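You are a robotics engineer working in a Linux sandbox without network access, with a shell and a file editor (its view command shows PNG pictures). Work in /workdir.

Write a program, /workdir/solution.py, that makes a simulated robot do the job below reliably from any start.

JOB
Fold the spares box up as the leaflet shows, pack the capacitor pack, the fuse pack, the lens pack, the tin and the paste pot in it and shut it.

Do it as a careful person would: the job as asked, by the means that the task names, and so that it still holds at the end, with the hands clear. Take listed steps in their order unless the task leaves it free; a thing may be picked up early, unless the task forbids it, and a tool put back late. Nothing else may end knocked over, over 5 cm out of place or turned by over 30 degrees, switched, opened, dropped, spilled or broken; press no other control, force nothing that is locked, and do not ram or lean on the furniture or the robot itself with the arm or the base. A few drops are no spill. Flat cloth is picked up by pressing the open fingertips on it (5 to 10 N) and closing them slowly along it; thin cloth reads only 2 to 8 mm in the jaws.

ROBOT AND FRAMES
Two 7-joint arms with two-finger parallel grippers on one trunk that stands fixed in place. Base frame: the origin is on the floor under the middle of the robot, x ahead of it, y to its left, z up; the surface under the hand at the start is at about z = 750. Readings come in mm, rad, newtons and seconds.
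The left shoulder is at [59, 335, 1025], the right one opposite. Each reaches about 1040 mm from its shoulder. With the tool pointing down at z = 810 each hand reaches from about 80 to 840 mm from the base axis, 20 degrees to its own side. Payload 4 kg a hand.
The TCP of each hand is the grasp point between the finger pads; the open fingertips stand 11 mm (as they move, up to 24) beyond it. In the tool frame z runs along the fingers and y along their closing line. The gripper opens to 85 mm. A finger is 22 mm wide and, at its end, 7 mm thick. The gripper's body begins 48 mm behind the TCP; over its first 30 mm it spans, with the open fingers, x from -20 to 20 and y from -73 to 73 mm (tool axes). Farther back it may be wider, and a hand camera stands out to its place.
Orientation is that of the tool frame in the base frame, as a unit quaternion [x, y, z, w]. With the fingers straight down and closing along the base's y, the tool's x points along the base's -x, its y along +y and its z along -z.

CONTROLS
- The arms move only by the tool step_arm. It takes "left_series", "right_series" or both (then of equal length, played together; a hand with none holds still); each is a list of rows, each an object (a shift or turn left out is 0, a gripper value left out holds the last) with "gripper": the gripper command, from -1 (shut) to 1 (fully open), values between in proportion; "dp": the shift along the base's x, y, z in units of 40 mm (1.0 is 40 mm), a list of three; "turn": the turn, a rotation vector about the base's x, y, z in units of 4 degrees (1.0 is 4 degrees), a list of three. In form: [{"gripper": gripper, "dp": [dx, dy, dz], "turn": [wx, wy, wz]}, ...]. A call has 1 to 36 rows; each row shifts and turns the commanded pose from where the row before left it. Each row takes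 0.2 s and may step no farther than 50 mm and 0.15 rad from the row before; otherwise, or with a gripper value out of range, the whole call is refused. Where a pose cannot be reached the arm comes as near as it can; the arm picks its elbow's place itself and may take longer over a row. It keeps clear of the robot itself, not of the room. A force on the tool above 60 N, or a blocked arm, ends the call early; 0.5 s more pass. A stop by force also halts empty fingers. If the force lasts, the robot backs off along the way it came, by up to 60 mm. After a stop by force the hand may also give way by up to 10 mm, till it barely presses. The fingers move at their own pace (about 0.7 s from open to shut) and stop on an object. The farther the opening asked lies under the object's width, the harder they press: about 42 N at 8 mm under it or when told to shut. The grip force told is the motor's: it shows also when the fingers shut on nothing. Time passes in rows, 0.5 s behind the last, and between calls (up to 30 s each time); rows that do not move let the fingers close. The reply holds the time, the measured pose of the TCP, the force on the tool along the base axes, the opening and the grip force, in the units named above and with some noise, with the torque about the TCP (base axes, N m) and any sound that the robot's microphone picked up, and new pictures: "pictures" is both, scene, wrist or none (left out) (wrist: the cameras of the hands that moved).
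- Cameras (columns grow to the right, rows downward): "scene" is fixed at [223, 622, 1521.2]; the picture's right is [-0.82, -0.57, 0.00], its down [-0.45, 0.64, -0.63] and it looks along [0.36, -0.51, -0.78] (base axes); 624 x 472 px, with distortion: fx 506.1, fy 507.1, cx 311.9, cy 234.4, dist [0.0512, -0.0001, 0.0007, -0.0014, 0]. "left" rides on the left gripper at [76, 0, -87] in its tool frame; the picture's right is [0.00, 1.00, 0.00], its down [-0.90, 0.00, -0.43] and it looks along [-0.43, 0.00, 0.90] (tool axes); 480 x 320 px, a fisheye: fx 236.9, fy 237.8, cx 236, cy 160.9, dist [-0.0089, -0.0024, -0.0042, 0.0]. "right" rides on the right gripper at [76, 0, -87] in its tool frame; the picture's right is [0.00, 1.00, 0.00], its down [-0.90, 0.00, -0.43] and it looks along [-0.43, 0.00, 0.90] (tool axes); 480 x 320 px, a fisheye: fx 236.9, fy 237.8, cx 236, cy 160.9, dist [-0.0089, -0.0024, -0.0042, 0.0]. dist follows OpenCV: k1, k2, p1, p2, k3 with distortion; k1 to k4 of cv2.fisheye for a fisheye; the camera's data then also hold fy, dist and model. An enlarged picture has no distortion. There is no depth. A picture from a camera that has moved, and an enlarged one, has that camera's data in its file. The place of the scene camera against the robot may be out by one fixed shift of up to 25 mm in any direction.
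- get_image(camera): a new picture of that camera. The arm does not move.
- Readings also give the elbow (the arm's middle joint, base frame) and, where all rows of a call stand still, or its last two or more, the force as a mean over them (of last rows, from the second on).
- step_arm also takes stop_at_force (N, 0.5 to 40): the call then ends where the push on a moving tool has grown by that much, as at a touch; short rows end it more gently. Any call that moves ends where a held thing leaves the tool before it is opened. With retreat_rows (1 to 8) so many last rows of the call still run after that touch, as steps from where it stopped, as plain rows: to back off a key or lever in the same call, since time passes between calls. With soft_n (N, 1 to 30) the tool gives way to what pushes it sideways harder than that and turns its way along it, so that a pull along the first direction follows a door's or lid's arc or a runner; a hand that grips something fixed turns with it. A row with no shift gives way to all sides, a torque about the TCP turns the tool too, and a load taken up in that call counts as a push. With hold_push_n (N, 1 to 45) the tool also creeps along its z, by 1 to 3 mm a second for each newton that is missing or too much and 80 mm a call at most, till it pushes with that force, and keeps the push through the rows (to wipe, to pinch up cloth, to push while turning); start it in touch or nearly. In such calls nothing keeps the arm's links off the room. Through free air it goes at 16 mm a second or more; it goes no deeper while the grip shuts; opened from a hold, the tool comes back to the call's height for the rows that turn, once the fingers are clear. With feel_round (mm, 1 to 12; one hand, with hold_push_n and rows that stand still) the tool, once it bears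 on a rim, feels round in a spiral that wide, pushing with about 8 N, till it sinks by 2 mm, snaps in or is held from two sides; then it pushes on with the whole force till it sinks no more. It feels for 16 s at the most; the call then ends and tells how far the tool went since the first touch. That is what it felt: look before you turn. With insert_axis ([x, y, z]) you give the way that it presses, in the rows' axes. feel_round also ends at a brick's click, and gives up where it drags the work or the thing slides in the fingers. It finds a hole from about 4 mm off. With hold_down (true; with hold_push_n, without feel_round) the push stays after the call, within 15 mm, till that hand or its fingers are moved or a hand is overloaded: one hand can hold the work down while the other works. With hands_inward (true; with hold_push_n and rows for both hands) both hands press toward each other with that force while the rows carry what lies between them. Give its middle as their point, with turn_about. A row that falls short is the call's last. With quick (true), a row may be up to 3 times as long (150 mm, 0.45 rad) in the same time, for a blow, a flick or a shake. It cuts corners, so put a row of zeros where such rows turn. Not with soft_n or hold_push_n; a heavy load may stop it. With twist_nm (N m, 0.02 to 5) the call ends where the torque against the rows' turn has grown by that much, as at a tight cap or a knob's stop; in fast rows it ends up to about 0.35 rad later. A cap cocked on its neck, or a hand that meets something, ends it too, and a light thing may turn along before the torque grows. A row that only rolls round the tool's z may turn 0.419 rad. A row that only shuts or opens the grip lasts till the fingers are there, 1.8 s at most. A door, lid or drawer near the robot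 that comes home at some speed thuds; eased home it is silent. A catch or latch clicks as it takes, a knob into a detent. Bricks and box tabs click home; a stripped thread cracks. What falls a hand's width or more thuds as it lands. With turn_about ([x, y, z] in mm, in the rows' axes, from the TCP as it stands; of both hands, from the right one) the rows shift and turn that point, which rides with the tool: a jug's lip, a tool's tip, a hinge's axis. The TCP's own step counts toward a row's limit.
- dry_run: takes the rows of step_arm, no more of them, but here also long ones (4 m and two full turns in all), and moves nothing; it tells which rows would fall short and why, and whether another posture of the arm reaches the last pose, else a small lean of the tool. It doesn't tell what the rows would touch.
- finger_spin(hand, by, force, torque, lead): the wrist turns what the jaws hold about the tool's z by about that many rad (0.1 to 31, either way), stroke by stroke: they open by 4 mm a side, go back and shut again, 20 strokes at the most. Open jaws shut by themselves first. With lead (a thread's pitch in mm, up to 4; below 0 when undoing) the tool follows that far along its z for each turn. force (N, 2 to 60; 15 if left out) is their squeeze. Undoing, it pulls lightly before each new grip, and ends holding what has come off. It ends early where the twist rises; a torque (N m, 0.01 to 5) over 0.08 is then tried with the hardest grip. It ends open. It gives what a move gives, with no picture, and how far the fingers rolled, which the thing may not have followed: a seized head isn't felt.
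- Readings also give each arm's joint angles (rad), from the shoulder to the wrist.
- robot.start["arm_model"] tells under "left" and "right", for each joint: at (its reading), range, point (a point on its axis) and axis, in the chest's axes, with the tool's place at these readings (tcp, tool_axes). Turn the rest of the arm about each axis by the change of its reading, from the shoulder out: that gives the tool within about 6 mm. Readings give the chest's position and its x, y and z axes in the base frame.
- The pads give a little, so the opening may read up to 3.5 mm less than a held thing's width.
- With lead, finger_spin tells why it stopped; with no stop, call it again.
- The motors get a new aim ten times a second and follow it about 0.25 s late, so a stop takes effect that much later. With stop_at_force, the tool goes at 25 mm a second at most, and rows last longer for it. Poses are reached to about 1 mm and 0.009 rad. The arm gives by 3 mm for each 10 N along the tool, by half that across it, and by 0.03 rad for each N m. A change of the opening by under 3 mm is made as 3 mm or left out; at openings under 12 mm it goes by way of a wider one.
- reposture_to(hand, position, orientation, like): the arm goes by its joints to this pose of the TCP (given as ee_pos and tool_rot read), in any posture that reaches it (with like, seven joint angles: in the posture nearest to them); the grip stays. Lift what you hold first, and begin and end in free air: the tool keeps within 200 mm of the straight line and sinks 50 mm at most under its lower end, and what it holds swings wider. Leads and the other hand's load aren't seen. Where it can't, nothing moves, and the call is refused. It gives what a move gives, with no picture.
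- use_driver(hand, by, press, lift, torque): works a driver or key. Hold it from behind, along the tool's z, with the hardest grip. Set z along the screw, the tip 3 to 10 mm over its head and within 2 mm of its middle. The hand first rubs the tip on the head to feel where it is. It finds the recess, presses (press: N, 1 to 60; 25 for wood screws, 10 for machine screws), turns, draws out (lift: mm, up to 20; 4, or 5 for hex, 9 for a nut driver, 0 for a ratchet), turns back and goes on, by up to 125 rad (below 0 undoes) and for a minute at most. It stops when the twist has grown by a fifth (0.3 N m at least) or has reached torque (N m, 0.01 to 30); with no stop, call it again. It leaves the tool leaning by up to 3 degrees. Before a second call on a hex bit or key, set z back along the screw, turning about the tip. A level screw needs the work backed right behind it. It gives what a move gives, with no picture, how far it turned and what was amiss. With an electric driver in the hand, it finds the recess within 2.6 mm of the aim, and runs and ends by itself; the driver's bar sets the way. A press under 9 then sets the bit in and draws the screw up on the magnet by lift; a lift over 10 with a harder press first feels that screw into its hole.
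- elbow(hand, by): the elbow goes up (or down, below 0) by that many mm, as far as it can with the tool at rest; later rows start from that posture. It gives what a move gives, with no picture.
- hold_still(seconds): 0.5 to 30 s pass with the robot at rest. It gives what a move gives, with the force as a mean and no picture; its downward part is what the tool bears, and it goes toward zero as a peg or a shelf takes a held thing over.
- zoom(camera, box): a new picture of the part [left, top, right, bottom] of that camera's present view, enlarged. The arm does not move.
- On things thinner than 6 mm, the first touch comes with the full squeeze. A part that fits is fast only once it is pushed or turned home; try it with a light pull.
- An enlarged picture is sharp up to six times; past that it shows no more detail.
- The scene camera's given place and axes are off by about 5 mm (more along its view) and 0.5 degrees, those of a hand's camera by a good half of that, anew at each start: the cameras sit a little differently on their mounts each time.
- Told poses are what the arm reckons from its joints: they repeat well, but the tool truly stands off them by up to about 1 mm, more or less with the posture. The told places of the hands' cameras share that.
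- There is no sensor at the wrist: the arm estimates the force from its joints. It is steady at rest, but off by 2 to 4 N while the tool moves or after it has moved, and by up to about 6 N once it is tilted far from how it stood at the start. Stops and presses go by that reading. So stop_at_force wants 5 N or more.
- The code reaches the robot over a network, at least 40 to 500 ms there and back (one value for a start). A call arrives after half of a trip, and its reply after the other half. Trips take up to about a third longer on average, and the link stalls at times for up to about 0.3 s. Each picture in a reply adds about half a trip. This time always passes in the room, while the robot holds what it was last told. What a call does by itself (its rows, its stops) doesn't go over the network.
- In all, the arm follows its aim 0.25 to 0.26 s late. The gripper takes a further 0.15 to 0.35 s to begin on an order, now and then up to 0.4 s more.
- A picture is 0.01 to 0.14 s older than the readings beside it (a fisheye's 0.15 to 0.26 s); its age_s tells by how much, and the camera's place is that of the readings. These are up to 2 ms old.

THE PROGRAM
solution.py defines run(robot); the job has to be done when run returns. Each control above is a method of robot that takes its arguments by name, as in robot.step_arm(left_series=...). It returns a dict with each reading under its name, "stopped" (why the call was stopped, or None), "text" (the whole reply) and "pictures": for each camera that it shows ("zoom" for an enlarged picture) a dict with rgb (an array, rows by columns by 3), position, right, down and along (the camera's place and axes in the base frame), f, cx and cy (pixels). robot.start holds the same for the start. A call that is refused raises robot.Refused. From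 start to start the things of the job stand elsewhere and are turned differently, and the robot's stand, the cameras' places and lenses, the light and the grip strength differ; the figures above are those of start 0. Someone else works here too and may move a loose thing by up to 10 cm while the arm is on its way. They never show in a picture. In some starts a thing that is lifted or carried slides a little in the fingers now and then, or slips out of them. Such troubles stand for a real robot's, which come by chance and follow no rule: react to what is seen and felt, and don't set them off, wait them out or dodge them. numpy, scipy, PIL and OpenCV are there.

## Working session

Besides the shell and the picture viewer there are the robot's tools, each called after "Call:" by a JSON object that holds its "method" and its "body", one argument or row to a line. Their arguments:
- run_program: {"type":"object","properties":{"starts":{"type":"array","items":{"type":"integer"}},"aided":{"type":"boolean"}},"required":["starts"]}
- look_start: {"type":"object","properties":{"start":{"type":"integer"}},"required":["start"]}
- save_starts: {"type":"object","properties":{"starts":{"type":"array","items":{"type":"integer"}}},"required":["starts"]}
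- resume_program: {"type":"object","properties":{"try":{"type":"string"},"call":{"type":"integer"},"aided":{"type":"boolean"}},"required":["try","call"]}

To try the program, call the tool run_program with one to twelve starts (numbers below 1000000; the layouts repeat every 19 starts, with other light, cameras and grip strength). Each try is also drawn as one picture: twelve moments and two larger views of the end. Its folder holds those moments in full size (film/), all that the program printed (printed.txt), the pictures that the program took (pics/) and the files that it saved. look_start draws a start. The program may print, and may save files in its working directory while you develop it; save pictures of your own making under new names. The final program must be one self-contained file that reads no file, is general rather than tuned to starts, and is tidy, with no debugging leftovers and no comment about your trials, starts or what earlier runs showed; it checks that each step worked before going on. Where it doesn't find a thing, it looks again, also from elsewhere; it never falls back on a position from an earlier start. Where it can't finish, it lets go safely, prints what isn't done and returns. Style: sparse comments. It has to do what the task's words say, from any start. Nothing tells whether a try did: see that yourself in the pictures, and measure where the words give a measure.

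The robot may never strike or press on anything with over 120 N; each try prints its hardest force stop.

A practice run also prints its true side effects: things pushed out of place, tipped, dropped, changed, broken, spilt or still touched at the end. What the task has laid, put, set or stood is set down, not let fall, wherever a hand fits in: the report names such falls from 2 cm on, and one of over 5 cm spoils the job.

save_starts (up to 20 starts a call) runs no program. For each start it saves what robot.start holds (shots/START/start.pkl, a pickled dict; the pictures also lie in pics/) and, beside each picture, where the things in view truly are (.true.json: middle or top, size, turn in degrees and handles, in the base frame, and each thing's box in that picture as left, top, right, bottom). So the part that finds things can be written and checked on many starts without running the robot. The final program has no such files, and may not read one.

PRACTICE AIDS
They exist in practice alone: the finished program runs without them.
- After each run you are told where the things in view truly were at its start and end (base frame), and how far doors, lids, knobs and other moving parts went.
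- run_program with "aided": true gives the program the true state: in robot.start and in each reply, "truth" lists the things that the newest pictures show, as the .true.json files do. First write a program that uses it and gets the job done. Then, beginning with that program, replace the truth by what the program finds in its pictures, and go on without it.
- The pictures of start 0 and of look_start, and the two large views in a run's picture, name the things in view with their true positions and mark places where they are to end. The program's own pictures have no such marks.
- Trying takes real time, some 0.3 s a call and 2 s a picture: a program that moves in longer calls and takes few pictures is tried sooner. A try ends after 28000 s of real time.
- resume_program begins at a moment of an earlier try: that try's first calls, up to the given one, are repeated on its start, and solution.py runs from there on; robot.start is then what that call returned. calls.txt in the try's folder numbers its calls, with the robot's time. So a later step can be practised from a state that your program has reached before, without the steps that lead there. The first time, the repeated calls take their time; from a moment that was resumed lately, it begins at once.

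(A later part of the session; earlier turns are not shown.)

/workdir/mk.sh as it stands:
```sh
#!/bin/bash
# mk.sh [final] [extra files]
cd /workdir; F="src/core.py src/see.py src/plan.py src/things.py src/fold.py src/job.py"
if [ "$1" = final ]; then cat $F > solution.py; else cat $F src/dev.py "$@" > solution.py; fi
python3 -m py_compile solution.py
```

Call:
{"method": "resume_program", "body": {
  "try": "062_start145",
  "call": 416,
  "aided": true
}}

```text
start 145: the program ran to its end; ended at 771 s after 27 calls; force stops 0; side effects: none; picture: runs/064_start145/film.png
truly, at the start (base frame, mm): spares box middle [528.0, 169.0, 752.0], turned 108.0 degrees; capacitor pack middle [535.0, -265.0, 767.0], turned 172.0 degrees; spares box inside top [527.0, 169.0, 753.0], turned 108.0 degrees; fuse pack middle [580.0, -98.0, 764.0], turned 179.0 degrees; lens pack middle [511.0, -177.0, 765.0], turned 170.0 degrees; tin middle [578.0, -183.0, 764.0], turned -179.0 degrees; paste pot middle [512.0, -92.0, 766.0], turned -179.0 degrees; spares box back wall middle [439.0, 140.0, 752.0], turned to -0.0 degrees (shut 90.0, open 0.0); spares box lid middle [354.0, 112.0, 752.0], turned to -0.0 degrees (shut 90.0, open 0.0); spares box left back ear middle [478.0, 22.0, 752.0], turned to 0.0 degrees (shut 90.0, open 0.0); spares box left lid wing middle [387.0, 3.0, 752.0], turned to 0.0 degrees (shut 90.0, open 0.0); spares box left side middle [567.0, 51.0, 752.0], turned to 0.0 degrees (shut 90.0, open 0.0); black parts tray middle [542.0, -180.0, 755.0], turned 175.0 degrees; spares box right back ear middle [400.0, 257.0, 752.0], turned to 0.0 degrees (shut 90.0, open 0.0); spares box right lid wing middle [316.0, 219.0, 752.0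], turned to 0.0 degrees (shut 90.0, open 0.0); spares box lid flap middle [274.0, 85.0, 752.0], turned to 0.0 degrees (shut 90.0, open 0.0)
truly, at the end (base frame, mm): spares box inside top [456.0, 144.0, 753.0], turned -40.0 degrees; black parts tray middle [542.0, -180.0, 755.0], turned 175.0 degrees; spares box left back ear middle [441.0, 244.0, 774.0], turned to 89.4 degrees (shut 90.0, open 0.0); spares box left lid wing middle [384.0, 208.0, 780.0], turned to 92.0 degrees (shut 90.0, open 0.0); spares box left side middle [377.0, 208.0, 774.0], turned to 90.0 degrees (shut 90.0, open 0.0); yellow cloth middle [704.0, 522.0, 772.0], its own corners [[594.0, 491.0, 751.0], [718.0, 485.0, 751.0], [748.0, 602.0, 751.0], [675.0, 468.0, 772.0]], 18% lying open; spares box back wall middle [502.0, 199.0, 774.0], turned to 87.2 degrees (shut 90.0, open 0.0); spares box lid middle [460.0, 148.0, 796.0], turned to 92.9 degrees (shut 90.0, open 0.0)
truly, parts that move: spares box back wall turns from 90 (shut) to 0 (open) degrees: -0 at the start, -0.3 to 90.6 on the way, 87.2 at the end; spares box lid turns from 90 (shut) to 0 (open) degrees: -0 at the start, -0 to 92.9 on the way, 92.9 at the end; spares box left back ear turns from 90 (shut) to 0 (open) degrees: 0 at the start, -65.4 to 162.1 on the way, 89.4 at the end; spares box left lid wing turns from 90 (shut) to 0 (open) degrees: 0 at the start, 0 to 158.9 on the way, 92 at the end; spares box left side turns from 90 (shut) to 0 (open) degrees: 0 at the start, 0 to 156.8 on the way, 90 at the end; spares box right back ear turns from 90 (shut) to 0 (open) degrees: 0 at the start, -75.6 to 160.2 on the way, 89.4 at the end; spares box right lid wing turns from 90 (shut) to 0 (open) degrees: 0 at the start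, 0 to 154 on the way, 89.2 at the end; spares box lid flap turns from 90 (shut) to 0 (open) degrees: 0 at the start, -0.9 to 100.3 on the way, 86.6 at the end
```

```bash
cd /workdir; cut -c1-200 runs/064_start145/out.txt; ./mk.sh exp/tip.py
```

```text
shut_lid s21 c416 t722 at [457. 142.] -40
   #0 c420 rl q0.95 mv [-1.5 -4.1] -0.4 err [ 0.5 -3.4] 0.1 fw 90/89 wt 80/84 iw 100/95 bw 25 l 7/2 f 48/49 s- 90/90 fe- 88/90 be- 87 w- 92 s+ 90/90 fe+ 88/90 be+ 87 w+ 92 (0.3s)
  EASE -19 right at 0 of 1 swing_lid 1332
  EASE -23 right at 0 of 1 swing_lid 1334
  EASE -21 right at 1 of 3 swing_lid 1341
   #1 c439 lr q0.89,0.91 mv [-1.3  0.1] -0.6 err [1.  1.2] -0.2 iw 100/94 bw 90/87 l 92/93 f 86/87 (0.6s)
```

Call:
{"method": "run_program", "body": {
  "starts": [141,151,138,153,156,159],
  "aided": true
}}

```text
start 141: the program ran to its end; ended at 908 s after 466 calls; force stops 0; side effects: none; picture: runs/065_start141/film.png
truly, at the start (base frame, mm): spares box middle [543.0, 195.0, 752.0], turned -102.0 degrees; capacitor pack middle [461.0, -104.0, 767.0], turned 93.0 degrees; spares box inside top [545.0, 195.0, 753.0], turned -102.0 degrees; fuse pack middle [634.0, -116.0, 764.0], turned 100.0 degrees; lens pack middle [542.0, -64.0, 765.0], turned 91.0 degrees; tin middle [550.0, -130.0, 764.0], turned 102.0 degrees; paste pot middle [626.0, -47.0, 766.0], turned 102.0 degrees; spares box front wall middle [451.0, 214.0, 752.0], turned to -0.0 degrees (shut 90.0, open 0.0); spares box wall top middle [426.0, 220.0, 752.0], turned to -0.0 degrees (shut 90.0, open 0.0); spares box right side middle [518.0, 73.0, 752.0], turned to 0.0 degrees (shut 90.0, open 0.0); spares box back wall middle [636.0, 175.0, 752.0], turned to -0.0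 degrees (shut 90.0, open 0.0); spares box right front ear middle [423.0, 93.0, 752.0], turned to -0.0 degrees (shut 90.0, open 0.0); spares box inner wall middle [401.0, 225.0, 752.0], turned to 0.0 degrees (shut 90.0, open 0.0); spares box left side middle [569.0, 316.0, 752.0], turned to 0.0 degrees (shut 90.0, open 0.0); spares box right back ear middle [610.0, 54.0, 752.0], turned to 0.0 degrees (shut 90.0, open 0.0); spares box left front ear middle [474.0, 336.0, 752.0], turned to -0.0 degrees (shut 90.0, open 0.0)
truly, at the end (base frame, mm): spares box inside top [485.0, 161.0, 753.0], turned -40.0 degrees; spares box left side middle [407.0, 226.0, 774.0], turned to 90.5 degrees (shut 90.0, open 0.0); black parts tray middle [546.0, -94.0, 755.0], turned 96.0 degrees; spares box back wall middle [531.0, 216.0, 774.0], turned to 87.2 degrees (shut 90.0, open 0.0); spares box lid middle [488.0, 166.0, 796.0], turned to 93.2 degrees (shut 90.0, open 0.0); yellow cloth middle [754.0, 572.0, 772.0], its own corners [[644.0, 541.0, 751.0], [768.0, 535.0, 751.0], [798.0, 652.0, 751.0], [725.0, 518.0, 772.0]], 18% lying open; spares box wall top middle [439.0, 108.0, 797.0], turned to 90.1 degrees (shut 90.0, open 0.0)
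truly, parts that move: spares box front wall turns from 90 (shut) to 0 (open) degrees: -0 at the start, -0 to 90.6 on the way, 89.3 at the end; spares box wall top turns from 90 (shut) to 0 (open) degrees: -0 at the start, -0 to 99.2 on the way, 90.1 at the end; spares box right side turns from 90 (shut) to 0 (open) degrees: 0 at the start, 0 to 158.9 on the way, 91.2 at the end; spares box back wall turns from 90 (shut) to 0 (open) degrees: -0 at the start, -0.1 to 90.6 on the way, 87.2 at the end; spares box right front ear turns from 90 (shut) to 0 (open) degrees: -0 at the start, -72.6 to 153.7 on the way, 89.6 at the end; spares box inner wall turns from 90 (shut) to 0 (open) degrees: 0 at the start, 0 to 109.1 on the way, 89 at the end; spares box left side turns from 90 (shut) to 0 (open) degrees: 0 at the start, 0 to 159.1 on the way, 90.5 at the end; spares box right back ear turns from 90 (shut) to 0 (open) degrees: 0 at the start, -72.6 to 161 on the way, 89.4 at the end

start 151: the program ran to its end; ended at 927 s after 502 calls; force stops 0; side effects: none; picture: runs/065_start151/film.png
truly, at the start (base frame, mm): spares box middle [534.0, 122.0, 752.0], turned 28.0 degrees; capacitor pack middle [502.0, -171.0, 767.0], turned 12.0 degrees; spares box inside top [533.0, 123.0, 753.0], turned 28.0 degrees; fuse pack middle [516.0, -343.0, 764.0], turned 19.0 degrees; lens pack middle [554.0, -245.0, 765.0], turned 10.0 degrees; tin middle [489.0, -262.0, 764.0], turned 21.0 degrees; paste pot middle [583.0, -325.0, 766.0], turned 21.0 degrees; spares box left side middle [424.0, 64.0, 752.0], turned to -0.0 degrees (shut 90.0, open 0.0); spares box left front ear middle [469.0, -21.0, 752.0], turned to -0.0 degrees (shut 90.0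, open 0.0); spares box left back ear middle [381.0, 147.0, 752.0], turned to 0.0 degrees (shut 90.0, open 0.0); black parts tray middle [524.0, -253.0, 755.0], turned 15.0 degrees; spares box front wall middle [578.0, 38.0, 752.0], turned to -0.0 degrees (shut 90.0, open 0.0); spares box wall top middle [590.0, 15.0, 752.0], turned to 0.0 degrees (shut 90.0, open 0.0); spares box back wall middle [490.0, 205.0, 752.0], turned to -0.0 degrees (shut 90.0, open 0.0); spares box inner wall middle [602.0, -7.0, 752.0], turned to 0.0 degrees (shut 90.0, open 0.0); spares box left lid wing middle [347.0, 234.0, 752.0], turned to 0.0 degrees (shut 90.0, open 0.0)
truly, at the end (base frame, mm): spares box inside top [481.0, 94.0, 753.0], turned -21.0 degrees; black parts tray middle [524.0, -253.0, 755.0], turned 15.0 degrees; yellow cloth middle [704.0, 472.0, 772.0], its own corners [[594.0, 441.0, 751.0], [717.0, 436.0, 751.0], [748.0, 553.0, 751.0], [675.0, 418.0, 772.0]], 18% lying open; spares box back wall middle [506.0, 161.0, 774.0], turned to 87.2 degrees (shut 90.0, open 0.0); spares box left lid wing middle [391.0, 131.0, 779.0], turned to 90.2 degrees (shut 90.0, open 0.0); spares box left side middle [385.0, 129.0, 774.0], turned to 89.4 degrees (shut 90.0, open 0.0); spares box wall top middle [456.0, 28.0, 797.0], turned to 88.6 degrees (shut 90.0, open 0.0)
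truly, parts that move: spares box left side turns from 90 (shut) to 0 (open) degrees: -0 at the start, -0 to 157.5 on the way, 89.4 at the end; spares box left front ear turns from 90 (shut) to 0 (open) degrees: -0 at the start, -68.2 to 157.7 on the way, 89.6 at the end; spares box left back ear turns from 90 (shut) to 0 (open) degrees: 0 at the start, -68.2 to 159.3 on the way, 89.3 at the end; spares box front wall turns from 90 (shut) to 0 (open) degrees: -0 at the start, -0 to 90.6 on the way, 89.4 at the end; spares box wall top turns from 90 (shut) to 0 (open) degrees: 0 at the start, 0 to 99.1 on the way, 88.6 at the end; spares box back wall turns from 90 (shut) to 0 (open) degrees: -0 at the start, -0.4 to 90.6 on the way, 87.2 at the end; spares box inner wall turns from 90 (shut) to 0 (open) degrees: 0 at the start, 0 to 109.4 on the way, 91.7 at the end; spares box left lid wing turns from 90 (shut) to 0 (open) degrees: 0 at the start, 0 to 154.3 on the way, 90.2 at the end

start 138: the program ran to its end; ended at 818 s after 478 calls; force stops 0; side effects: none; picture: runs/065_start138/film.png
truly, at the start (base frame, mm): spares box middle [378.0, 228.0, 752.0], turned -83.0 degrees; capacitor pack middle [455.0, -95.0, 767.0], turned 54.0 degrees; spares box inside top [380.0, 228.0, 753.0], turned -83.0 degrees; fuse pack middle [581.0, -213.0, 764.0], turned 61.0 degrees; lens pack middle [543.0, -115.0, 765.0], turned 52.0 degrees; tin middle [507.0, -171.0, 764.0], turned 63.0 degrees; paste pot middle [618.0, -155.0, 766.0], turned 63.0 degrees; spares box right back ear middle [487.0, 117.0, 752.0], turned to 0.0 degrees (shut 90.0, open 0.0); spares box right lid wing middle [578.0, 139.0, 752.0], turned to 0.0 degrees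 (shut 90.0, open 0.0); spares box back wall middle [472.0, 240.0, 752.0], turned to -0.0 degrees (shut 90.0, open 0.0); spares box lid middle [560.0, 251.0, 752.0], turned to -0.0 degrees (shut 90.0, open 0.0); spares box right side middle [394.0, 105.0, 752.0], turned to 0.0 degrees (shut 90.0, open 0.0); spares box lid flap middle [644.0, 262.0, 752.0], turned to -0.0 degrees (shut 90.0, open 0.0); spares box left lid wing middle [548.0, 365.0, 752.0], turned to 0.0 degrees (shut 90.0, open 0.0); spares box left back ear middle [455.0, 363.0, 752.0], turned to 0.0 degrees (shut 90.0, open 0.0); spares box right front ear middle [298.0, 92.0, 752.0], turned to -0.0 degrees (shut 90.0, open 0.0)
truly, at the end (base frame, mm): spares box inside top [445.0, 163.0, 753.0], turned -10.0 degrees; black parts tray middle [526.0, -141.0, 755.0], turned 57.0 degrees; spares box back wall middle [457.0, 233.0, 774.0], turned to 87.3 degrees (shut 90.0, open 0.0); yellow cloth middle [654.0, 572.0, 772.0], its own corners [[544.0, 541.0, 751.0], [667.0, 536.0, 751.0], [698.0, 653.0, 751.0], [625.0, 518.0, 772.0]], 18% lying open; spares box left lid wing middle [350.0, 183.0, 778.0], turned to 92.1 degrees (shut 90.0, open 0.0); spares box lid middle [446.0, 169.0, 795.0], turned to 94.1 degrees (shut 90.0, open 0.0); spares box left side middle [344.0, 179.0, 774.0], turned to 89.8 degrees (shut 90.0, open 0.0); spares box right lid wing middle [541.0, 149.0, 778.0], turned to 89.2 degrees (shut 90.0, open 0.0); spares box right side middle [545.0, 144.0, 774.0], turned to 89.4 degrees (shut 90.0, open 0.0)
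truly, parts that move: spares box right back ear turns from 90 (shut) to 0 (open) degrees: 0 at the start, -71 to 161.8 on the way, 89.4 at the end; spares box right lid wing turns from 90 (shut) to 0 (open) degrees: 0 at the start, 0 to 153.7 on the way, 89.2 at the end; spares box back wall turns from 90 (shut) to 0 (open) degrees: -0 at the start, -0.4 to 90.6 on the way, 87.3 at the end; spares box lid turns from 90 (shut) to 0 (open) degrees: -0 at the start, -0.3 to 94.1 on the way, 94.1 at the end; spares box right side turns from 90 (shut) to 0 (open) degrees: 0 at the start, 0 to 158.4 on the way, 89.4 at the end; spares box lid flap turns from 90 (shut) to 0 (open) degrees: -0 at the start, -1 to 101.8 on the way, 85.5 at the end; spares box left lid wing turns from 90 (shut) to 0 (open) degrees: 0 at the start, 0 to 158.5 on the way, 92.1 at the end; spares box left back ear turns from 90 (shut) to 0 (open) degrees: 0 at the start, -68.5 to 161.6 on the way, 89.4 at the end

start 153: the program ran to its end; ended at 956 s after 479 calls; force stops 0; side effects: none; picture: runs/065_start153/film.png
truly, at the start (base frame, mm): spares box middle [515.0, 3.0, 752.0], turned 12.0 degrees; capacitor pack middle [471.0, -404.0, 767.0], turned 168.0 degrees; spares box inside top [515.0, 5.0, 753.0], turned 12.0 degrees; fuse pack middle [529.0, -241.0, 764.0], turned 175.0 degrees; lens pack middle [454.0, -315.0, 765.0], turned 166.0 degrees; tin middle [520.0, -326.0, 764.0], turned 177.0 degrees; paste pot middle [460.0, -230.0, 766.0], turned 177.0 degrees; spares box left side middle [394.0, -23.0, 752.0], turned to 0.0 degrees (shut 90.0, open 0.0); spares box left back ear middle [374.0, 68.0, 752.0], turned to 0.0 degrees (shut 90.0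, open 0.0); spares box left front ear middle [415.0, -118.0, 752.0], turned to -0.0 degrees (shut 90.0, open 0.0); spares box back wall middle [495.0, 95.0, 752.0], turned to -0.0 degrees (shut 90.0, open 0.0); spares box left lid wing middle [365.0, 161.0, 752.0], turned to 0.0 degrees (shut 90.0, open 0.0); spares box front wall middle [535.0, -89.0, 752.0], turned to -0.0 degrees (shut 90.0, open 0.0); spares box wall top middle [541.0, -114.0, 752.0], turned to -0.0 degrees (shut 90.0, open 0.0); spares box inner wall middle [546.0, -139.0, 752.0], turned to 0.0 degrees (shut 90.0, open 0.0); spares box lid middle [477.0, 182.0, 752.0], turned to -0.0 degrees (shut 90.0, open 0.0)
truly, at the end (base frame, mm): spares box inside top [480.0, 89.0, 753.0], turned -20.0 degrees; black parts tray middle [484.0, -320.0, 755.0], turned 171.0 degrees; yellow cloth middle [704.0, 422.0, 772.0], its own corners [[594.0, 391.0, 751.0], [717.0, 386.0, 751.0], [748.0, 503.0, 751.0], [675.0, 368.0, 772.0]], 18% lying open; spares box left back ear middle [431.0, 178.0, 774.0], turned to 89.4 degrees (shut 90.0, open 0.0); spares box back wall middle [504.0, 156.0, 774.0], turned to 87.2 degrees (shut 90.0, open 0.0); spares box wall top middle [456.0, 23.0, 797.0], turned to 87.2 degrees (shut 90.0, open 0.0); spares box left lid wing middle [390.0, 125.0, 778.0], turned to 91.6 degrees (shut 90.0, open 0.0); spares box left side middle [383.0, 122.0, 774.0], turned to 89.8 degrees (shut 90.0, open 0.0); spares box front wall middle [455.0, 20.0, 774.0], turned to 89.3 degrees (shut 90.0, open 0.0)
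truly, parts that move: spares box left side turns from 90 (shut) to 0 (open) degrees: 0 at the start, 0 to 158.2 on the way, 89.8 at the end; spares box left back ear turns from 90 (shut) to 0 (open) degrees: 0 at the start, -70.4 to 159.9 on the way, 89.4 at the end; spares box left front ear turns from 90 (shut) to 0 (open) degrees: -0 at the start, -70.4 to 159.9 on the way, 89.6 at the end; spares box back wall turns from 90 (shut) to 0 (open) degrees: -0 at the start, -0.2 to 90.6 on the way, 87.2 at the end; spares box left lid wing turns from 90 (shut) to 0 (open) degrees: 0 at the start, 0 to 158 on the way, 91.6 at the end; spares box front wall turns from 90 (shut) to 0 (open) degrees: -0 at the start, -0 to 90.6 on the way, 89.3 at the end; spares box wall top turns from 90 (shut) to 0 (open) degrees: -0 at the start, -0 to 99.1 on the way, 87.2 at the end; spares box inner wall turns from 90 (shut) to 0 (open) degrees: 0 at the start, 0 to 108.4 on the way, 91.9 at the end

start 156: the program ran to its end; ended at 872 s after 458 calls; force stops 0; side effects: none; picture: runs/065_start156/film.png
truly, at the start (base frame, mm): spares box middle [565.0, 217.0, 752.0], turned -49.0 degrees; capacitor pack middle [625.0, -63.0, 767.0], turned -16.0 degrees; spares box inside top [566.0, 219.0, 753.0], turned -49.0 degrees; fuse pack middle [555.0, -221.0, 764.0], turned -9.0 degrees; lens pack middle [635.0, -153.0, 765.0], turned -18.0 degrees; tin middle [570.0, -137.0, 764.0], turned -7.0 degrees; paste pot middle [622.0, -237.0, 766.0], turned -7.0 degrees; spares box front wall middle [494.0, 156.0, 752.0], turned to -0.0 degrees (shut 90.0, open 0.0); spares box wall top middle [474.0, 139.0, 752.0], turned to 0.0 degrees (shut 90.0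, open 0.0); spares box inner wall middle [455.0, 122.0, 752.0], turned to 0.0 degrees (shut 90.0, open 0.0); spares box right front ear middle [573.0, 60.0, 752.0], turned to -0.0 degrees (shut 90.0, open 0.0); spares box right side middle [646.0, 123.0, 752.0], turned to -0.0 degrees (shut 90.0, open 0.0); black parts tray middle [605.0, -146.0, 755.0], turned -13.0 degrees; spares box left front ear middle [411.0, 248.0, 752.0], turned to 0.0 degrees (shut 90.0, open 0.0); spares box back wall middle [636.0, 279.0, 752.0], turned to 0.0 degrees (shut 90.0, open 0.0); spares box left side middle [484.0, 311.0, 752.0], turned to 0.0 degrees (shut 90.0, open 0.0)
truly, at the end (base frame, mm): spares box inside top [484.0, 135.0, 753.0], turned -31.0 degrees; black parts tray middle [605.0, -146.0, 755.0], turned -13.0 degrees; spares box left lid wing middle [403.0, 188.0, 779.0], turned to 91.8 degrees (shut 90.0, open 0.0); spares box left side middle [397.0, 186.0, 774.0], turned to 89.7 degrees (shut 90.0, open 0.0); spares box back wall middle [521.0, 196.0, 774.0], turned to 87.2 degrees (shut 90.0, open 0.0); spares box lid middle [487.0, 140.0, 796.0], turned to 93.4 degrees (shut 90.0, open 0.0); yellow cloth middle [754.0, 572.0, 772.0], its own corners [[644.0, 541.0, 751.0], [767.0, 536.0, 751.0], [798.0, 653.0, 751.0], [725.0, 518.0, 772.0]], 18% lying open
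truly, parts that move: spares box front wall turns from 90 (shut) to 0 (open) degrees: -0 at the start, -0 to 90.6 on the way, 89.4 at the end; spares box wall top turns from 90 (shut) to 0 (open) degrees: 0 at the start, 0 to 99 on the way, 93.4 at the end; spares box inner wall turns from 90 (shut) to 0 (open) degrees: 0 at the start, 0 to 108.8 on the way, 85.7 at the end; spares box right front ear turns from 90 (shut) to 0 (open) degrees: -0 at the start, -71.9 to 157.1 on the way, 89.6 at the end; spares box right side turns from 90 (shut) to 0 (open) degrees: -0 at the start, -0 to 158.7 on the way, 90.3 at the end; spares box left front ear turns from 90 (shut) to 0 (open) degrees: 0 at the start, -70.9 to 158.6 on the way, 89.6 at the end; spares box back wall turns from 90 (shut) to 0 (open) degrees: 0 at the start, -0.1 to 90.6 on the way, 87.2 at the end; spares box left side turns from 90 (shut) to 0 (open) degrees: 0 at the start, 0 to 158.3 on the way, 89.7 at the end

start 159: the program ran to its end; ended at 705 s after 423 calls; force stops 0; side effects: none; picture: runs/065_start159/film.png
truly, at the start (base frame, mm): spares box middle [541.0, 219.0, 752.0], turned -67.0 degrees; capacitor pack middle [548.0, -220.0, 767.0], turned 122.0 degrees; spares box inside top [542.0, 219.0, 753.0], turned -67.0 degrees; fuse pack middle [705.0, -147.0, 764.0], turned 129.0 degrees; lens pack middle [600.0, -145.0, 765.0], turned 120.0 degrees; tin middle [639.0, -200.0, 764.0], turned 131.0 degrees; paste pot middle [665.0, -90.0, 766.0], turned 131.0 degrees; spares box wall top middle [430.0, 173.0, 752.0], turned to 0.0 degrees (shut 90.0, open 0.0); spares box inner wall middle [406.0, 163.0, 752.0], turned to 0.0 degrees (shut 90.0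, open 0.0); spares box front wall middle [454.0, 183.0, 752.0], turned to -0.0 degrees (shut 90.0, open 0.0); spares box left front ear middle [404.0, 296.0, 752.0], turned to -0.0 degrees (shut 90.0, open 0.0); spares box right front ear middle [499.0, 67.0, 752.0], turned to -0.0 degrees (shut 90.0, open 0.0); black parts tray middle [618.0, -171.0, 755.0], turned 125.0 degrees; spares box left side middle [493.0, 333.0, 752.0], turned to 0.0 degrees (shut 90.0, open 0.0); spares box right side middle [588.0, 104.0, 752.0], turned to 0.0 degrees (shut 90.0, open 0.0); spares box back wall middle [628.0, 255.0, 752.0], turned to 0.0 degrees (shut 90.0, open 0.0)
truly, at the end (base frame, mm): spares box inside top [480.0, 93.0, 753.0], turned -20.0 degrees; black parts tray middle [618.0, -171.0, 755.0], turned 125.0 degrees; spares box left back ear middle [432.0, 182.0, 774.0], turned to 89.4 degrees (shut 90.0, open 0.0); spares box back wall middle [505.0, 159.0, 774.0], turned to 87.3 degrees (shut 90.0, open 0.0); spares box left lid wing middle [391.0, 129.0, 778.0], turned to 92.4 degrees (shut 90.0, open 0.0); yellow cloth middle [754.0, 572.0, 772.0], its own corners [[644.0, 541.0, 751.0], [768.0, 535.0, 751.0], [798.0, 652.0, 751.0], [725.0, 518.0, 772.0]], 18% lying open; spares box left side middle [385.0, 127.0, 774.0], turned to 89.6 degrees (shut 90.0, open 0.0); spares box wall top middle [456.0, 27.0, 797.0], turned to 91.5 degrees (shut 90.0, open 0.0)
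truly, parts that move: spares box wall top turns from 90 (shut) to 0 (open) degrees: 0 at the start, 0 to 99.2 on the way, 91.5 at the end; spares box inner wall turns from 90 (shut) to 0 (open) degrees: 0 at the start, 0 to 108.9 on the way, 87.6 at the end; spares box front wall turns from 90 (shut) to 0 (open) degrees: -0 at the start, -0 to 90.6 on the way, 89.4 at the end; spares box left front ear turns from 90 (shut) to 0 (open) degrees: -0 at the start, -70.8 to 156 on the way, 89.6 at the end; spares box right front ear turns from 90 (shut) to 0 (open) degrees: -0 at the start, -75.1 to 156 on the way, 89.6 at the end; spares box left side turns from 90 (shut) to 0 (open) degrees: 0 at the start, 0 to 158.3 on the way, 89.6 at the end; spares box right side turns from 90 (shut) to 0 (open) degrees: 0 at the start, 0 to 159.7 on the way, 89.5 at the end; spares box back wall turns from 90 (shut) to 0 (open) degrees: 0 at the start, -0.1 to 90.6 on the way, 87.3 at the end
```

```bash
cd /workdir; for s in 141 151 138 153 156 159; do echo "== $s"; grep -E "TROUBLE|note" runs/065_start$s/out.txt | grep -v click | cut -c1-200; cat runs/065_start$s/printed.txt | tail -2; done
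```

```text
== 141
== 151
  note c191 t382: ['stopped in row 11 (right hand): the held thing left the tool; the commanded pose is now the measured one']
  TROUBLE c311: it did not stay folded
== 138
  TROUBLE c111: the side did not stay up
== 153
== 156
  note c30 t69: ['the right upper arm leant on something, up to 60 N', 'hardest press of base, trunk or arm so far: 53 N', 'stopped in row 15 (right hand): the arm was blocked (upper arm on something 
  note c31 t71: ['the right upper arm leant on something, up to 42 N', 'hardest press of base, trunk or arm so far: 53 N']
  note c32 t72: ['hardest press of base, trunk or arm so far: 53 N']
  note c33 t74: ['the right upper arm leant on something, up to 64 N', 'hardest press of base, trunk or arm so far: 57 N', 'stopped in row 6 (right hand): the arm was blocked (upper arm on something o
  note c34 t77: ['the right upper arm leant on something, up to 53 N', 'hardest press of base, trunk or arm so far: 57 N']
  note c35 t79: ['the right upper arm leant on something, up to 9 N', 'hardest press of base, trunk or arm so far: 57 N']
  note c36 t84: ['hardest press of base, trunk or arm so far: 57 N']
  note c37 t87: ['hardest press of base, trunk or arm so far: 57 N']
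  note c38 t88: ['hardest press of base, trunk or arm so far: 57 N']
  note c40 t94: ['hardest press of base, trunk or arm so far: 57 N']
  note c41 t96: ['hardest press of base, trunk or arm so far: 57 N']
  note c42 t98: ['hardest press of base, trunk or arm so far: 57 N']
  note c43 t101: ['hardest press of base, trunk or arm so far: 57 N']
  note c44 t103: ['hardest press of base, trunk or arm so far: 57 N']
  note c45 t105: ['hardest press of base, trunk or arm so far: 57 N']
  note c46 t106: ['hardest press of base, trunk or arm so far: 57 N']
  note c47 t108: ['hardest press of base, trunk or arm so far: 57 N']
  note c48 t112: ['hardest press of base, trunk or arm so far: 57 N']
  note c49 t114: ['hardest press of base, trunk or arm so far: 57 N']
  note c51 t120: ['hardest press of base, trunk or arm so far: 57 N']
  note c52 t122: ['hardest press of base, trunk or arm so far: 57 N']
  note c53 t124: ['hardest press of base, trunk or arm so far: 57 N']
  note c54 t127: ['the right upper arm leant on something, up to 40 N', 'hardest press of base, trunk or arm so far: 57 N', 'stopped in row 13 (right hand): the arm was blocked (upper arm on something
  note c55 t128: ['the right upper arm leant on something, up to 45 N', 'hardest press of base, trunk or arm so far: 57 N']
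  note c56 t129: ['the right upper arm leant on something, up to 48 N', 'hardest press of base, trunk or arm so far: 57 N', 'stopped in row 1 (right hand): the arm was blocked (upper arm on something 
  note c57 t132: ['the right upper arm leant on something, up to 35 N', 'hardest press of base, trunk or arm so far: 57 N']
  note c58 t133: ['the right upper arm leant on something, up to 17 N', 'hardest press of base, trunk or arm so far: 57 N']
  note c59 t135: ['hardest press of base, trunk or arm so far: 57 N']
  note c60 t139: ['hardest press of base, trunk or arm so far: 57 N']
  note c61 t146: ['hardest press of base, trunk or arm so far: 57 N']
  note c62 t147: ['hardest press of base, trunk or arm so far: 57 N']
  note c63 t148: ['hardest press of base, trunk or arm so far: 57 N']
  note c66 t151: ['hardest press of base, trunk or arm so far: 57 N']
  note c67 t152: ['hardest press of base, trunk or arm so far: 57 N']
  note c68 t154: ['hardest press of base, trunk or arm so far: 57 N']
  note c69 t155: ['hardest press of base, trunk or arm so far: 57 N']
  note c70 t156: ['hardest press of base, trunk or arm so far: 57 N']
  note c71 t157: ['hardest press of base, trunk or arm so far: 57 N']
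  note c72 t158: ['hardest press of base, trunk or arm so far: 57 N']
  note c73 t159: ['hardest press of base, trunk or arm so far: 57 N']
  note c74 t161: ['hardest press of base, trunk or arm so far: 57 N']
  note c75 t162: ['hardest press of base, trunk or arm so far: 57 N']
  note c76 t165: ['hardest press of base, trunk or arm so far: 57 N']
  note c77 t167: ['hardest press of base, trunk or arm so far: 57 N']
  note c78 t171: ['hardest press of base, trunk or arm so far: 57 N']
  note c79 t172: ['hardest press of base, trunk or arm so far: 57 N']
  note c80 t173: ['hardest press of base, trunk or arm so far: 57 N']
  note c81 t179: ['hardest press of base, trunk or arm so far: 57 N']
  note c82 t182: ['hardest press of base, trunk or arm so far: 57 N']
  note c83 t183: ['hardest press of base, trunk or arm so far: 57 N']
  note c85 t186: ['hardest press of base, trunk or arm so far: 57 N']
  note c86 t193: ['hardest press of base, trunk or arm so far: 57 N']
  note c87 t201: ['hardest press of base, trunk or arm so far: 57 N']
  note c88 t203: ['hardest press of base, trunk or arm so far: 57 N']
  note c89 t205: ['hardest press of base, trunk or arm so far: 57 N']
  note c90 t207: ['hardest press of base, trunk or arm so far: 57 N']
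  note c92 t209: ['hardest press of base, trunk or arm so far: 57 N']
  note c93 t210: ['hardest press of base, trunk or arm so far: 57 N']
  note c94 t217: ['hardest press of base, trunk or arm so far: 57 N']
  note c95 t218: ['hardest press of base, trunk or arm so far: 57 N']
  note c96 t219: ['hardest press of base, trunk or arm so far: 57 N']
  note c97 t222: ['hardest press of base, trunk or arm so far: 57 N']
  note c98 t223: ['hardest press of base, trunk or arm so far: 57 N']
  note c100 t232: ['hardest press of base, trunk or arm so far: 57 N']
  note c101 t234: ['hardest press of base, trunk or arm so far: 57 N']
  note c102 t236: ['hardest press of base, trunk or arm so far: 57 N']
  note c103 t237: ['hardest press of base, trunk or arm so far: 57 N']
  note c106 t239: ['hardest press of base, trunk or arm so far: 57 N']
  note c107 t241: ['hardest press of base, trunk or arm so far: 57 N']
  note c108 t242: ['hardest press of base, trunk or arm so far: 57 N']
  note c109 t243: ['hardest press of base, trunk or arm so far: 57 N']
  note c110 t244: ['hardest press of base, trunk or arm so far: 57 N']
  note c111 t245: ['hardest press of base, trunk or arm so far: 57 N']
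  note c112 t246: ['hardest press of base, trunk or arm so far: 57 N']
  note c113 t247: ['hardest press of base, trunk or arm so far: 57 N']
  note c114 t249: ['hardest press of base, trunk or arm so far: 57 N']
  note c115 t250: ['hardest press of base, trunk or arm so far: 57 N']
  note c116 t253: ['hardest press of base, trunk or arm so far: 57 N']
  note c117 t255: ['hardest press of base, trunk or arm so far: 57 N']
  note c118 t259: ['hardest press of base, trunk or arm so far: 57 N']
  note c119 t260: ['hardest press of base, trunk or arm so far: 57 N']
  note c120 t261: ['hardest press of base, trunk or arm so far: 57 N']
  note c121 t268: ['hardest press of base, trunk or arm so far: 57 N']
  note c122 t270: ['hardest press of base, trunk or arm so far: 57 N']
  note c123 t272: ['hardest press of base, trunk or arm so far: 57 N']
  note c125 t273: ['hardest press of base, trunk or arm so far: 57 N']
  note c126 t281: ['hardest press of base, trunk or arm so far: 57 N']
  note c127 t288: ['hardest press of base, trunk or arm so far: 57 N']
  note c128 t289: ['hardest press of base, trunk or arm so far: 57 N']
  note c129 t290: ['hardest press of base, trunk or arm so far: 57 N']
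  note c132 t292: ['hardest press of base, trunk or arm so far: 57 N']
  note c133 t294: ['hardest press of base, trunk or arm so far: 57 N']
  note c134 t295: ['hardest press of base, trunk or arm so far: 57 N']
  note c135 t296: ['hardest press of base, trunk or arm so far: 57 N']
  note c136 t298: ['hardest press of base, trunk or arm so far: 57 N']
  note c137 t302: ['hardest press of base, trunk or arm so far: 57 N']
  note c138 t305: ['hardest press of base, trunk or arm so far: 57 N']
  note c139 t306: ['hardest press of base, trunk or arm so far: 57 N']
  note c141 t310: ['hardest press of base, trunk or arm so far: 57 N']
  note c142 t311: ['hardest press of base, trunk or arm so far: 57 N']
  note c144 t313: ['hardest press of base, trunk or arm so far: 57 N']
  note c145 t317: ['hardest press of base, trunk or arm so far: 57 N']
  note c146 t320: ['hardest press of base, trunk or arm so far: 57 N']
  note c147 t322: ['hardest press of base, trunk or arm so far: 57 N']
  note c149 t323: ['hardest press of base, trunk or arm so far: 57 N']
  note c150 t326: ['hardest press of base, trunk or arm so far: 57 N']
  note c151 t327: ['hardest press of base, trunk or arm so far: 57 N']
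  note c154 t329: ['hardest press of base, trunk or arm so far: 57 N']
  note c155 t331: ['hardest press of base, trunk or arm so far: 57 N']
  note c156 t332: ['hardest press of base, trunk or arm so far: 57 N']
  note c157 t333: ['hardest press of base, trunk or arm so far: 57 N']
  note c158 t334: ['hardest press of base, trunk or arm so far: 57 N']
  note c159 t335: ['hardest press of base, trunk or arm so far: 57 N']
  note c160 t336: ['hardest press of base, trunk or arm so far: 57 N']
  note c161 t338: ['hardest press of base, trunk or arm so far: 57 N']
  note c162 t339: ['hardest press of base, trunk or arm so far: 57 N']
  note c163 t342: ['hardest press of base, trunk or arm so far: 57 N']
  note c164 t346: ['hardest press of base, trunk or arm so far: 57 N']
  note c165 t348: ['hardest press of base, trunk or arm so far: 57 N']
  note c166 t349: ['hardest press of base, trunk or arm so far: 57 N']
  note c168 t351: ['hardest press of base, trunk or arm so far: 57 N']
  note c169 t354: ['hardest press of base, trunk or arm so far: 57 N']
  note c170 t355: ['hardest press of base, trunk or arm so far: 57 N']
  note c173 t357: ['hardest press of base, trunk or arm so far: 57 N']
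  note c174 t359: ['hardest press of base, trunk or arm so far: 57 N']
  note c175 t360: ['hardest press of base, trunk or arm so far: 57 N']
  note c176 t361: ['hardest press of base, trunk or arm so far: 57 N']
  note c177 t363: ['hardest press of base, trunk or arm so far: 57 N']
  note c178 t364: ['hardest press of base, trunk or arm so far: 57 N']
  note c179 t365: ['hardest press of base, trunk or arm so far: 57 N']
  note c180 t369: ['hardest press of base, trunk or arm so far: 57 N']
  note c181 t370: ['hardest press of base, trunk or arm so far: 57 N']
  note c182 t371: ['hardest press of base, trunk or arm so far: 57 N']
  note c183 t374: ['hardest press of base, trunk or arm so far: 57 N']
  note c184 t379: ['hardest press of base, trunk or arm so far: 57 N']
  note c185 t384: ['hardest press of base, trunk or arm so far: 57 N']
  note c186 t386: ['hardest press of base, trunk or arm so far: 57 N']
  note c187 t389: ['hardest press of base, trunk or arm so far: 57 N']
  note c188 t390: ['hardest press of base, trunk or arm so far: 57 N']
  note c189 t392: ['hardest press of base, trunk or arm so far: 57 N']
  note c191 t394: ['hardest press of base, trunk or arm so far: 57 N']
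  note c192 t395: ['hardest press of base, trunk or arm so far: 57 N']
  note c194 t398: ['hardest press of base, trunk or arm so far: 57 N']
  note c195 t400: ['hardest press of base, trunk or arm so far: 57 N']
  note c196 t401: ['hardest press of base, trunk or arm so far: 57 N']
  note c197 t404: ['hardest press of base, trunk or arm so far: 57 N']
  note c198 t406: ['hardest press of base, trunk or arm so far: 57 N']
  note c199 t407: ['hardest press of base, trunk or arm so far: 57 N']
  note c200 t410: ['hardest press of base, trunk or arm so far: 57 N']
  note c201 t412: ['hardest press of base, trunk or arm so far: 57 N']
  note c202 t414: ['hardest press of base, trunk or arm so far: 57 N']
  note c203 t416: ['hardest press of base, trunk or arm so far: 57 N']
  note c204 t417: ['hardest press of base, trunk or arm so far: 57 N']
  note c206 t419: ['hardest press of base, trunk or arm so far: 57 N']
  note c207 t424: ['hardest press of base, trunk or arm so far: 57 N']
  note c208 t425: ['hardest press of base, trunk or arm so far: 57 N']
  note c209 t426: ['hardest press of base, trunk or arm so far: 57 N']
  note c212 t428: ['hardest press of base, trunk or arm so far: 57 N']
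  note c214 t431: ['hardest press of base, trunk or arm so far: 57 N']
  note c215 t432: ['hardest press of base, trunk or arm so far: 57 N']
  note c216 t433: ['hardest press of base, trunk or arm so far: 57 N']
  note c217 t434: ['hardest press of base, trunk or arm so far: 57 N']
  note c218 t436: ['hardest press of base, trunk or arm so far: 57 N']
  note c220 t438: ['hardest press of base, trunk or arm so far: 57 N']
  note c221 t442: ['hardest press of base, trunk or arm so far: 57 N']
  note c222 t445: ['hardest press of base, trunk or arm so far: 57 N']
  note c223 t446: ['hardest press of base, trunk or arm so far: 57 N']
  note c225 t450: ['hardest press of base, trunk or arm so far: 57 N']
  note c226 t452: ['hardest press of base, trunk or arm so far: 57 N']
  note c228 t454: ['hardest press of base, trunk or arm so far: 57 N']
  note c229 t458: ['hardest press of base, trunk or arm so far: 57 N']
  note c230 t461: ['hardest press of base, trunk or arm so far: 57 N']
  note c231 t462: ['hardest press of base, trunk or arm so far: 57 N']
  note c233 t464: ['hardest press of base, trunk or arm so far: 57 N']
  note c234 t467: ['hardest press of base, trunk or arm so far: 57 N']
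  note c235 t468: ['hardest press of base, trunk or arm so far: 57 N']
  note c238 t471: ['hardest press of base, trunk or arm so far: 57 N']
  note c239 t473: ['hardest press of base, trunk or arm so far: 57 N']
  note c240 t474: ['hardest press of base, trunk or arm so far: 57 N']
  note c241 t475: ['hardest press of base, trunk or arm so far: 57 N']
  note c242 t476: ['hardest press of base, trunk or arm so far: 57 N']
  note c243 t477: ['hardest press of base, trunk or arm so far: 57 N']
  note c244 t479: ['hardest press of base, trunk or arm so far: 57 N']
  note c245 t480: ['hardest press of base, trunk or arm so far: 57 N']
  note c246 t482: ['hardest press of base, trunk or arm so far: 57 N']
  note c247 t482: ['hardest press of base, trunk or arm so far: 57 N']
  note c248 t486: ['hardest press of base, trunk or arm so far: 57 N']
  note c249 t489: ['hardest press of base, trunk or arm so far: 57 N']
  note c250 t493: ['hardest press of base, trunk or arm so far: 57 N']
  note c251 t495: ['hardest press of base, trunk or arm so far: 57 N']
  note c252 t496: ['hardest press of base, trunk or arm so far: 57 N']
  note c254 t498: ['hardest press of base, trunk or arm so far: 57 N']
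  note c255 t501: ['hardest press of base, trunk or arm so far: 57 N']
  note c256 t502: ['hardest press of base, trunk or arm so far: 57 N']
  note c259 t504: ['hardest press of base, trunk or arm so far: 57 N']
  note c260 t507: ['hardest press of base, trunk or arm so far: 57 N']
  note c261 t508: ['hardest press of base, trunk or arm so far: 57 N']
  note c262 t509: ['hardest press of base, trunk or arm so far: 57 N']
  note c263 t511: ['hardest press of base, trunk or arm so far: 57 N']
  note c264 t512: ['hardest press of base, trunk or arm so far: 57 N']
  note c265 t513: ['hardest press of base, trunk or arm so far: 57 N']
  note c266 t514: ['hardest press of base, trunk or arm so far: 57 N']
  note c268 t517: ['hardest press of base, trunk or arm so far: 57 N']
  note c269 t518: ['hardest press of base, trunk or arm so far: 57 N']
  note c271 t519: ['hardest press of base, trunk or arm so far: 57 N']
  note c272 t521: ['hardest press of base, trunk or arm so far: 57 N']
  note c273 t522: ['hardest press of base, trunk or arm so far: 57 N']
  note c274 t524: ['hardest press of base, trunk or arm so far: 57 N']
  note c275 t525: ['hardest press of base, trunk or arm so far: 57 N']
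  note c276 t528: ['hardest press of base, trunk or arm so far: 57 N']
  note c277 t529: ['hardest press of base, trunk or arm so far: 57 N']
  note c278 t533: ['hardest press of base, trunk or arm so far: 57 N']
  note c279 t539: ['hardest press of base, trunk or arm so far: 57 N']
  note c280 t542: ['hardest press of base, trunk or arm so far: 57 N']
  note c281 t543: ['hardest press of base, trunk or arm so far: 57 N']
  note c283 t547: ['hardest press of base, trunk or arm so far: 57 N']
  note c284 t548: ['hardest press of base, trunk or arm so far: 57 N']
  note c286 t549: ['hardest press of base, trunk or arm so far: 57 N']
  note c287 t551: ['hardest press of base, trunk or arm so far: 57 N']
  note c288 t552: ['hardest press of base, trunk or arm so far: 57 N']
  note c289 t554: ['hardest press of base, trunk or arm so far: 57 N']
  note c290 t554: ['hardest press of base, trunk or arm so far: 57 N']
  note c291 t557: ['hardest press of base, trunk or arm so far: 57 N']
  note c292 t559: ['hardest press of base, trunk or arm so far: 57 N']
  note c293 t563: ['hardest press of base, trunk or arm so far: 57 N']
  note c294 t569: ['hardest press of base, trunk or arm so far: 57 N']
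  note c295 t572: ['hardest press of base, trunk or arm so far: 57 N']
  note c296 t573: ['hardest press of base, trunk or arm so far: 57 N']
  note c298 t578: ['hardest press of base, trunk or arm so far: 57 N']
  note c299 t579: ['hardest press of base, trunk or arm so far: 57 N']
  note c300 t580: ['hardest press of base, trunk or arm so far: 57 N']
  note c302 t582: ['hardest press of base, trunk or arm so far: 57 N']
  note c303 t583: ['hardest press of base, trunk or arm so far: 57 N']
  note c304 t584: ['hardest press of base, trunk or arm so far: 57 N']
  note c305 t586: ['hardest press of base, trunk or arm so far: 57 N']
  note c306 t587: ['hardest press of base, trunk or arm so far: 57 N']
  note c307 t590: ['hardest press of base, trunk or arm so far: 57 N']
  note c308 t592: ['hardest press of base, trunk or arm so far: 57 N']
  note c309 t595: ['hardest press of base, trunk or arm so far: 57 N']
  note c310 t597: ['hardest press of base, trunk or arm so far: 57 N']
  note c311 t601: ['hardest press of base, trunk or arm so far: 57 N']
  note c312 t606: ['hardest press of base, trunk or arm so far: 57 N']
  note c313 t609: ['hardest press of base, trunk or arm so far: 57 N']
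  note c314 t610: ['hardest press of base, trunk or arm so far: 57 N']
  note c317 t614: ['hardest press of base, trunk or arm so far: 57 N']
  note c318 t619: ['hardest press of base, trunk or arm so far: 57 N']
  note c319 t620: ['hardest press of base, trunk or arm so far: 57 N']
  note c321 t624: ['hardest press of base, trunk or arm so far: 57 N']
  note c322 t625: ['hardest press of base, trunk or arm so far: 57 N']
  note c324 t634: ['hardest press of base, trunk or arm so far: 57 N']
  note c325 t636: ['hardest press of base, trunk or arm so far: 57 N']
  note c326 t637: ['hardest press of base, trunk or arm so far: 57 N']
  note c328 t641: ['hardest press of base, trunk or arm so far: 57 N']
  note c329 t642: ['hardest press of base, trunk or arm so far: 57 N']
  note c331 t646: ['hardest press of base, trunk or arm so far: 57 N']
  note c332 t648: ['hardest press of base, trunk or arm so far: 57 N']
  note c333 t652: ['hardest press of base, trunk or arm so far: 57 N']
  note c334 t653: ['hardest press of base, trunk or arm so far: 57 N']
  note c337 t657: ['hardest press of base, trunk or arm so far: 57 N']
  note c338 t660: ['hardest press of base, trunk or arm so far: 57 N']
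  note c339 t662: ['hardest press of base, trunk or arm so far: 57 N']
  note c340 t663: ['hardest press of base, trunk or arm so far: 57 N']
  note c341 t664: ['hardest press of base, trunk or arm so far: 57 N']
  note c342 t665: ['hardest press of base, trunk or arm so far: 57 N']
  note c344 t669: ['hardest press of base, trunk or arm so far: 57 N']
  note c345 t672: ['hardest press of base, trunk or arm so far: 57 N']
  note c346 t674: ['hardest press of base, trunk or arm so far: 57 N']
  note c347 t676: ['hardest press of base, trunk or arm so far: 57 N']
  note c349 t679: ['hardest press of base, trunk or arm so far: 57 N']
  note c350 t680: ['hardest press of base, trunk or arm so far: 57 N']
  note c352 t684: ['hardest press of base, trunk or arm so far: 57 N']
  note c353 t685: ['hardest press of base, trunk or arm so far: 57 N']
  note c354 t689: ['hardest press of base, trunk or arm so far: 57 N']
  note c355 t690: ['hardest press of base, trunk or arm so far: 57 N']
  note c358 t694: ['hardest press of base, trunk or arm so far: 57 N']
  note c359 t697: ['hardest press of base, trunk or arm so far: 57 N']
  note c360 t698: ['hardest press of base, trunk or arm so far: 57 N']
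  note c361 t700: ['hardest press of base, trunk or arm so far: 57 N']
  note c362 t701: ['hardest press of base, trunk or arm so far: 57 N']
  note c363 t702: ['hardest press of base, trunk or arm so far: 57 N']
  note c365 t706: ['hardest press of base, trunk or arm so far: 57 N']
  note c366 t710: ['hardest press of base, trunk or arm so far: 57 N']
  note c367 t712: ['hardest press of base, trunk or arm so far: 57 N']
  note c369 t715: ['hardest press of base, trunk or arm so far: 57 N']
  note c370 t716: ['hardest press of base, trunk or arm so far: 57 N']
  note c372 t720: ['hardest press of base, trunk or arm so far: 57 N']
  note c373 t722: ['hardest press of base, trunk or arm so far: 57 N']
  note c374 t726: ['hardest press of base, trunk or arm so far: 57 N']
  note c375 t727: ['hardest press of base, trunk or arm so far: 57 N']
  note c378 t730: ['hardest press of base, trunk or arm so far: 57 N']
  note c379 t733: ['hardest press of base, trunk or arm so far: 57 N']
  note c380 t735: ['hardest press of base, trunk or arm so far: 57 N']
  note c381 t736: ['hardest press of base, trunk or arm so far: 57 N']
  note c382 t737: ['hardest press of base, trunk or arm so far: 57 N']
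  note c383 t738: ['hardest press of base, trunk or arm so far: 57 N']
  note c385 t742: ['hardest press of base, trunk or arm so far: 57 N']
  note c386 t745: ['hardest press of base, trunk or arm so far: 57 N']
  note c387 t747: ['hardest press of base, trunk or arm so far: 57 N']
  note c389 t750: ['hardest press of base, trunk or arm so far: 57 N']
  note c390 t751: ['hardest press of base, trunk or arm so far: 57 N']
  note c392 t754: ['hardest press of base, trunk or arm so far: 57 N']
  note c393 t756: ['hardest press of base, trunk or arm so far: 57 N']
  note c394 t759: ['hardest press of base, trunk or arm so far: 57 N']
  note c395 t760: ['hardest press of base, trunk or arm so far: 57 N']
  note c398 t764: ['hardest press of base, trunk or arm so far: 57 N']
  note c399 t767: ['hardest press of base, trunk or arm so far: 57 N']
  note c400 t768: ['hardest press of base, trunk or arm so far: 57 N']
  note c401 t770: ['hardest press of base, trunk or arm so far: 57 N']
  note c402 t771: ['hardest press of base, trunk or arm so far: 57 N']
  note c403 t772: ['hardest press of base, trunk or arm so far: 57 N']
  note c405 t775: ['hardest press of base, trunk or arm so far: 57 N']
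  note c406 t779: ['hardest press of base, trunk or arm so far: 57 N']
  note c407 t780: ['hardest press of base, trunk or arm so far: 57 N']
  note c409 t784: ['hardest press of base, trunk or arm so far: 57 N']
  note c410 t785: ['hardest press of base, trunk or arm so far: 57 N']
  note c412 t789: ['hardest press of base, trunk or arm so far: 57 N']
  note c413 t791: ['hardest press of base, trunk or arm so far: 57 N']
  note c414 t794: ['hardest press of base, trunk or arm so far: 57 N']
  note c415 t796: ['hardest press of base, trunk or arm so far: 57 N']
  note c418 t799: ['hardest press of base, trunk or arm so far: 57 N']
  note c419 t802: ['hardest press of base, trunk or arm so far: 57 N']
  note c420 t803: ['hardest press of base, trunk or arm so far: 57 N']
  note c421 t805: ['hardest press of base, trunk or arm so far: 57 N']
  note c422 t806: ['hardest press of base, trunk or arm so far: 57 N']
  note c423 t807: ['hardest press of base, trunk or arm so far: 57 N']
  note c425 t811: ['hardest press of base, trunk or arm so far: 57 N']
  note c426 t812: ['hardest press of base, trunk or arm so far: 57 N']
  note c430 t820: ['hardest press of base, trunk or arm so far: 57 N']
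  note c431 t823: ['hardest press of base, trunk or arm so far: 57 N']
  note c432 t824: ['hardest press of base, trunk or arm so far: 57 N']
  note c435 t826: ['hardest press of base, trunk or arm so far: 57 N']
  note c436 t828: ['hardest press of base, trunk or arm so far: 57 N']
  note c437 t829: ['hardest press of base, trunk or arm so far: 57 N']
  note c438 t833: ['hardest press of base, trunk or arm so far: 57 N']
  note c439 t836: ['hardest press of base, trunk or arm so far: 57 N']
  note c440 t838: ['hardest press of base, trunk or arm so far: 57 N']
  note c441 t840: ['hardest press of base, trunk or arm so far: 57 N']
  note c442 t842: ['hardest press of base, trunk or arm so far: 57 N']
  note c443 t843: ['hardest press of base, trunk or arm so far: 57 N']
  note c444 t848: ['hardest press of base, trunk or arm so far: 57 N']
  note c445 t850: ['hardest press of base, trunk or arm so far: 57 N']
  note c446 t852: ['hardest press of base, trunk or arm so far: 57 N']
  note c447 t855: ['hardest press of base, trunk or arm so far: 57 N']
  note c448 t858: ['hardest press of base, trunk or arm so far: 57 N']
  note c449 t860: ['hardest press of base, trunk or arm so far: 57 N']
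  note c450 t862: ['hardest press of base, trunk or arm so far: 57 N']
  note c451 t863: ['hardest press of base, trunk or arm so far: 57 N']
  note c454 t865: ['hardest press of base, trunk or arm so far: 57 N']
  note c455 t866: ['hardest press of base, trunk or arm so far: 57 N']
  note c456 t867: ['hardest press of base, trunk or arm so far: 57 N']
  note c457 t871: ['hardest press of base, trunk or arm so far: 57 N']
  note c458 t872: ['hardest press of base, trunk or arm so far: 57 N']
== 159
  note c164 t294: ['stopped in row 7 (right hand): the held thing left the tool; the commanded pose is now the measured one']
```

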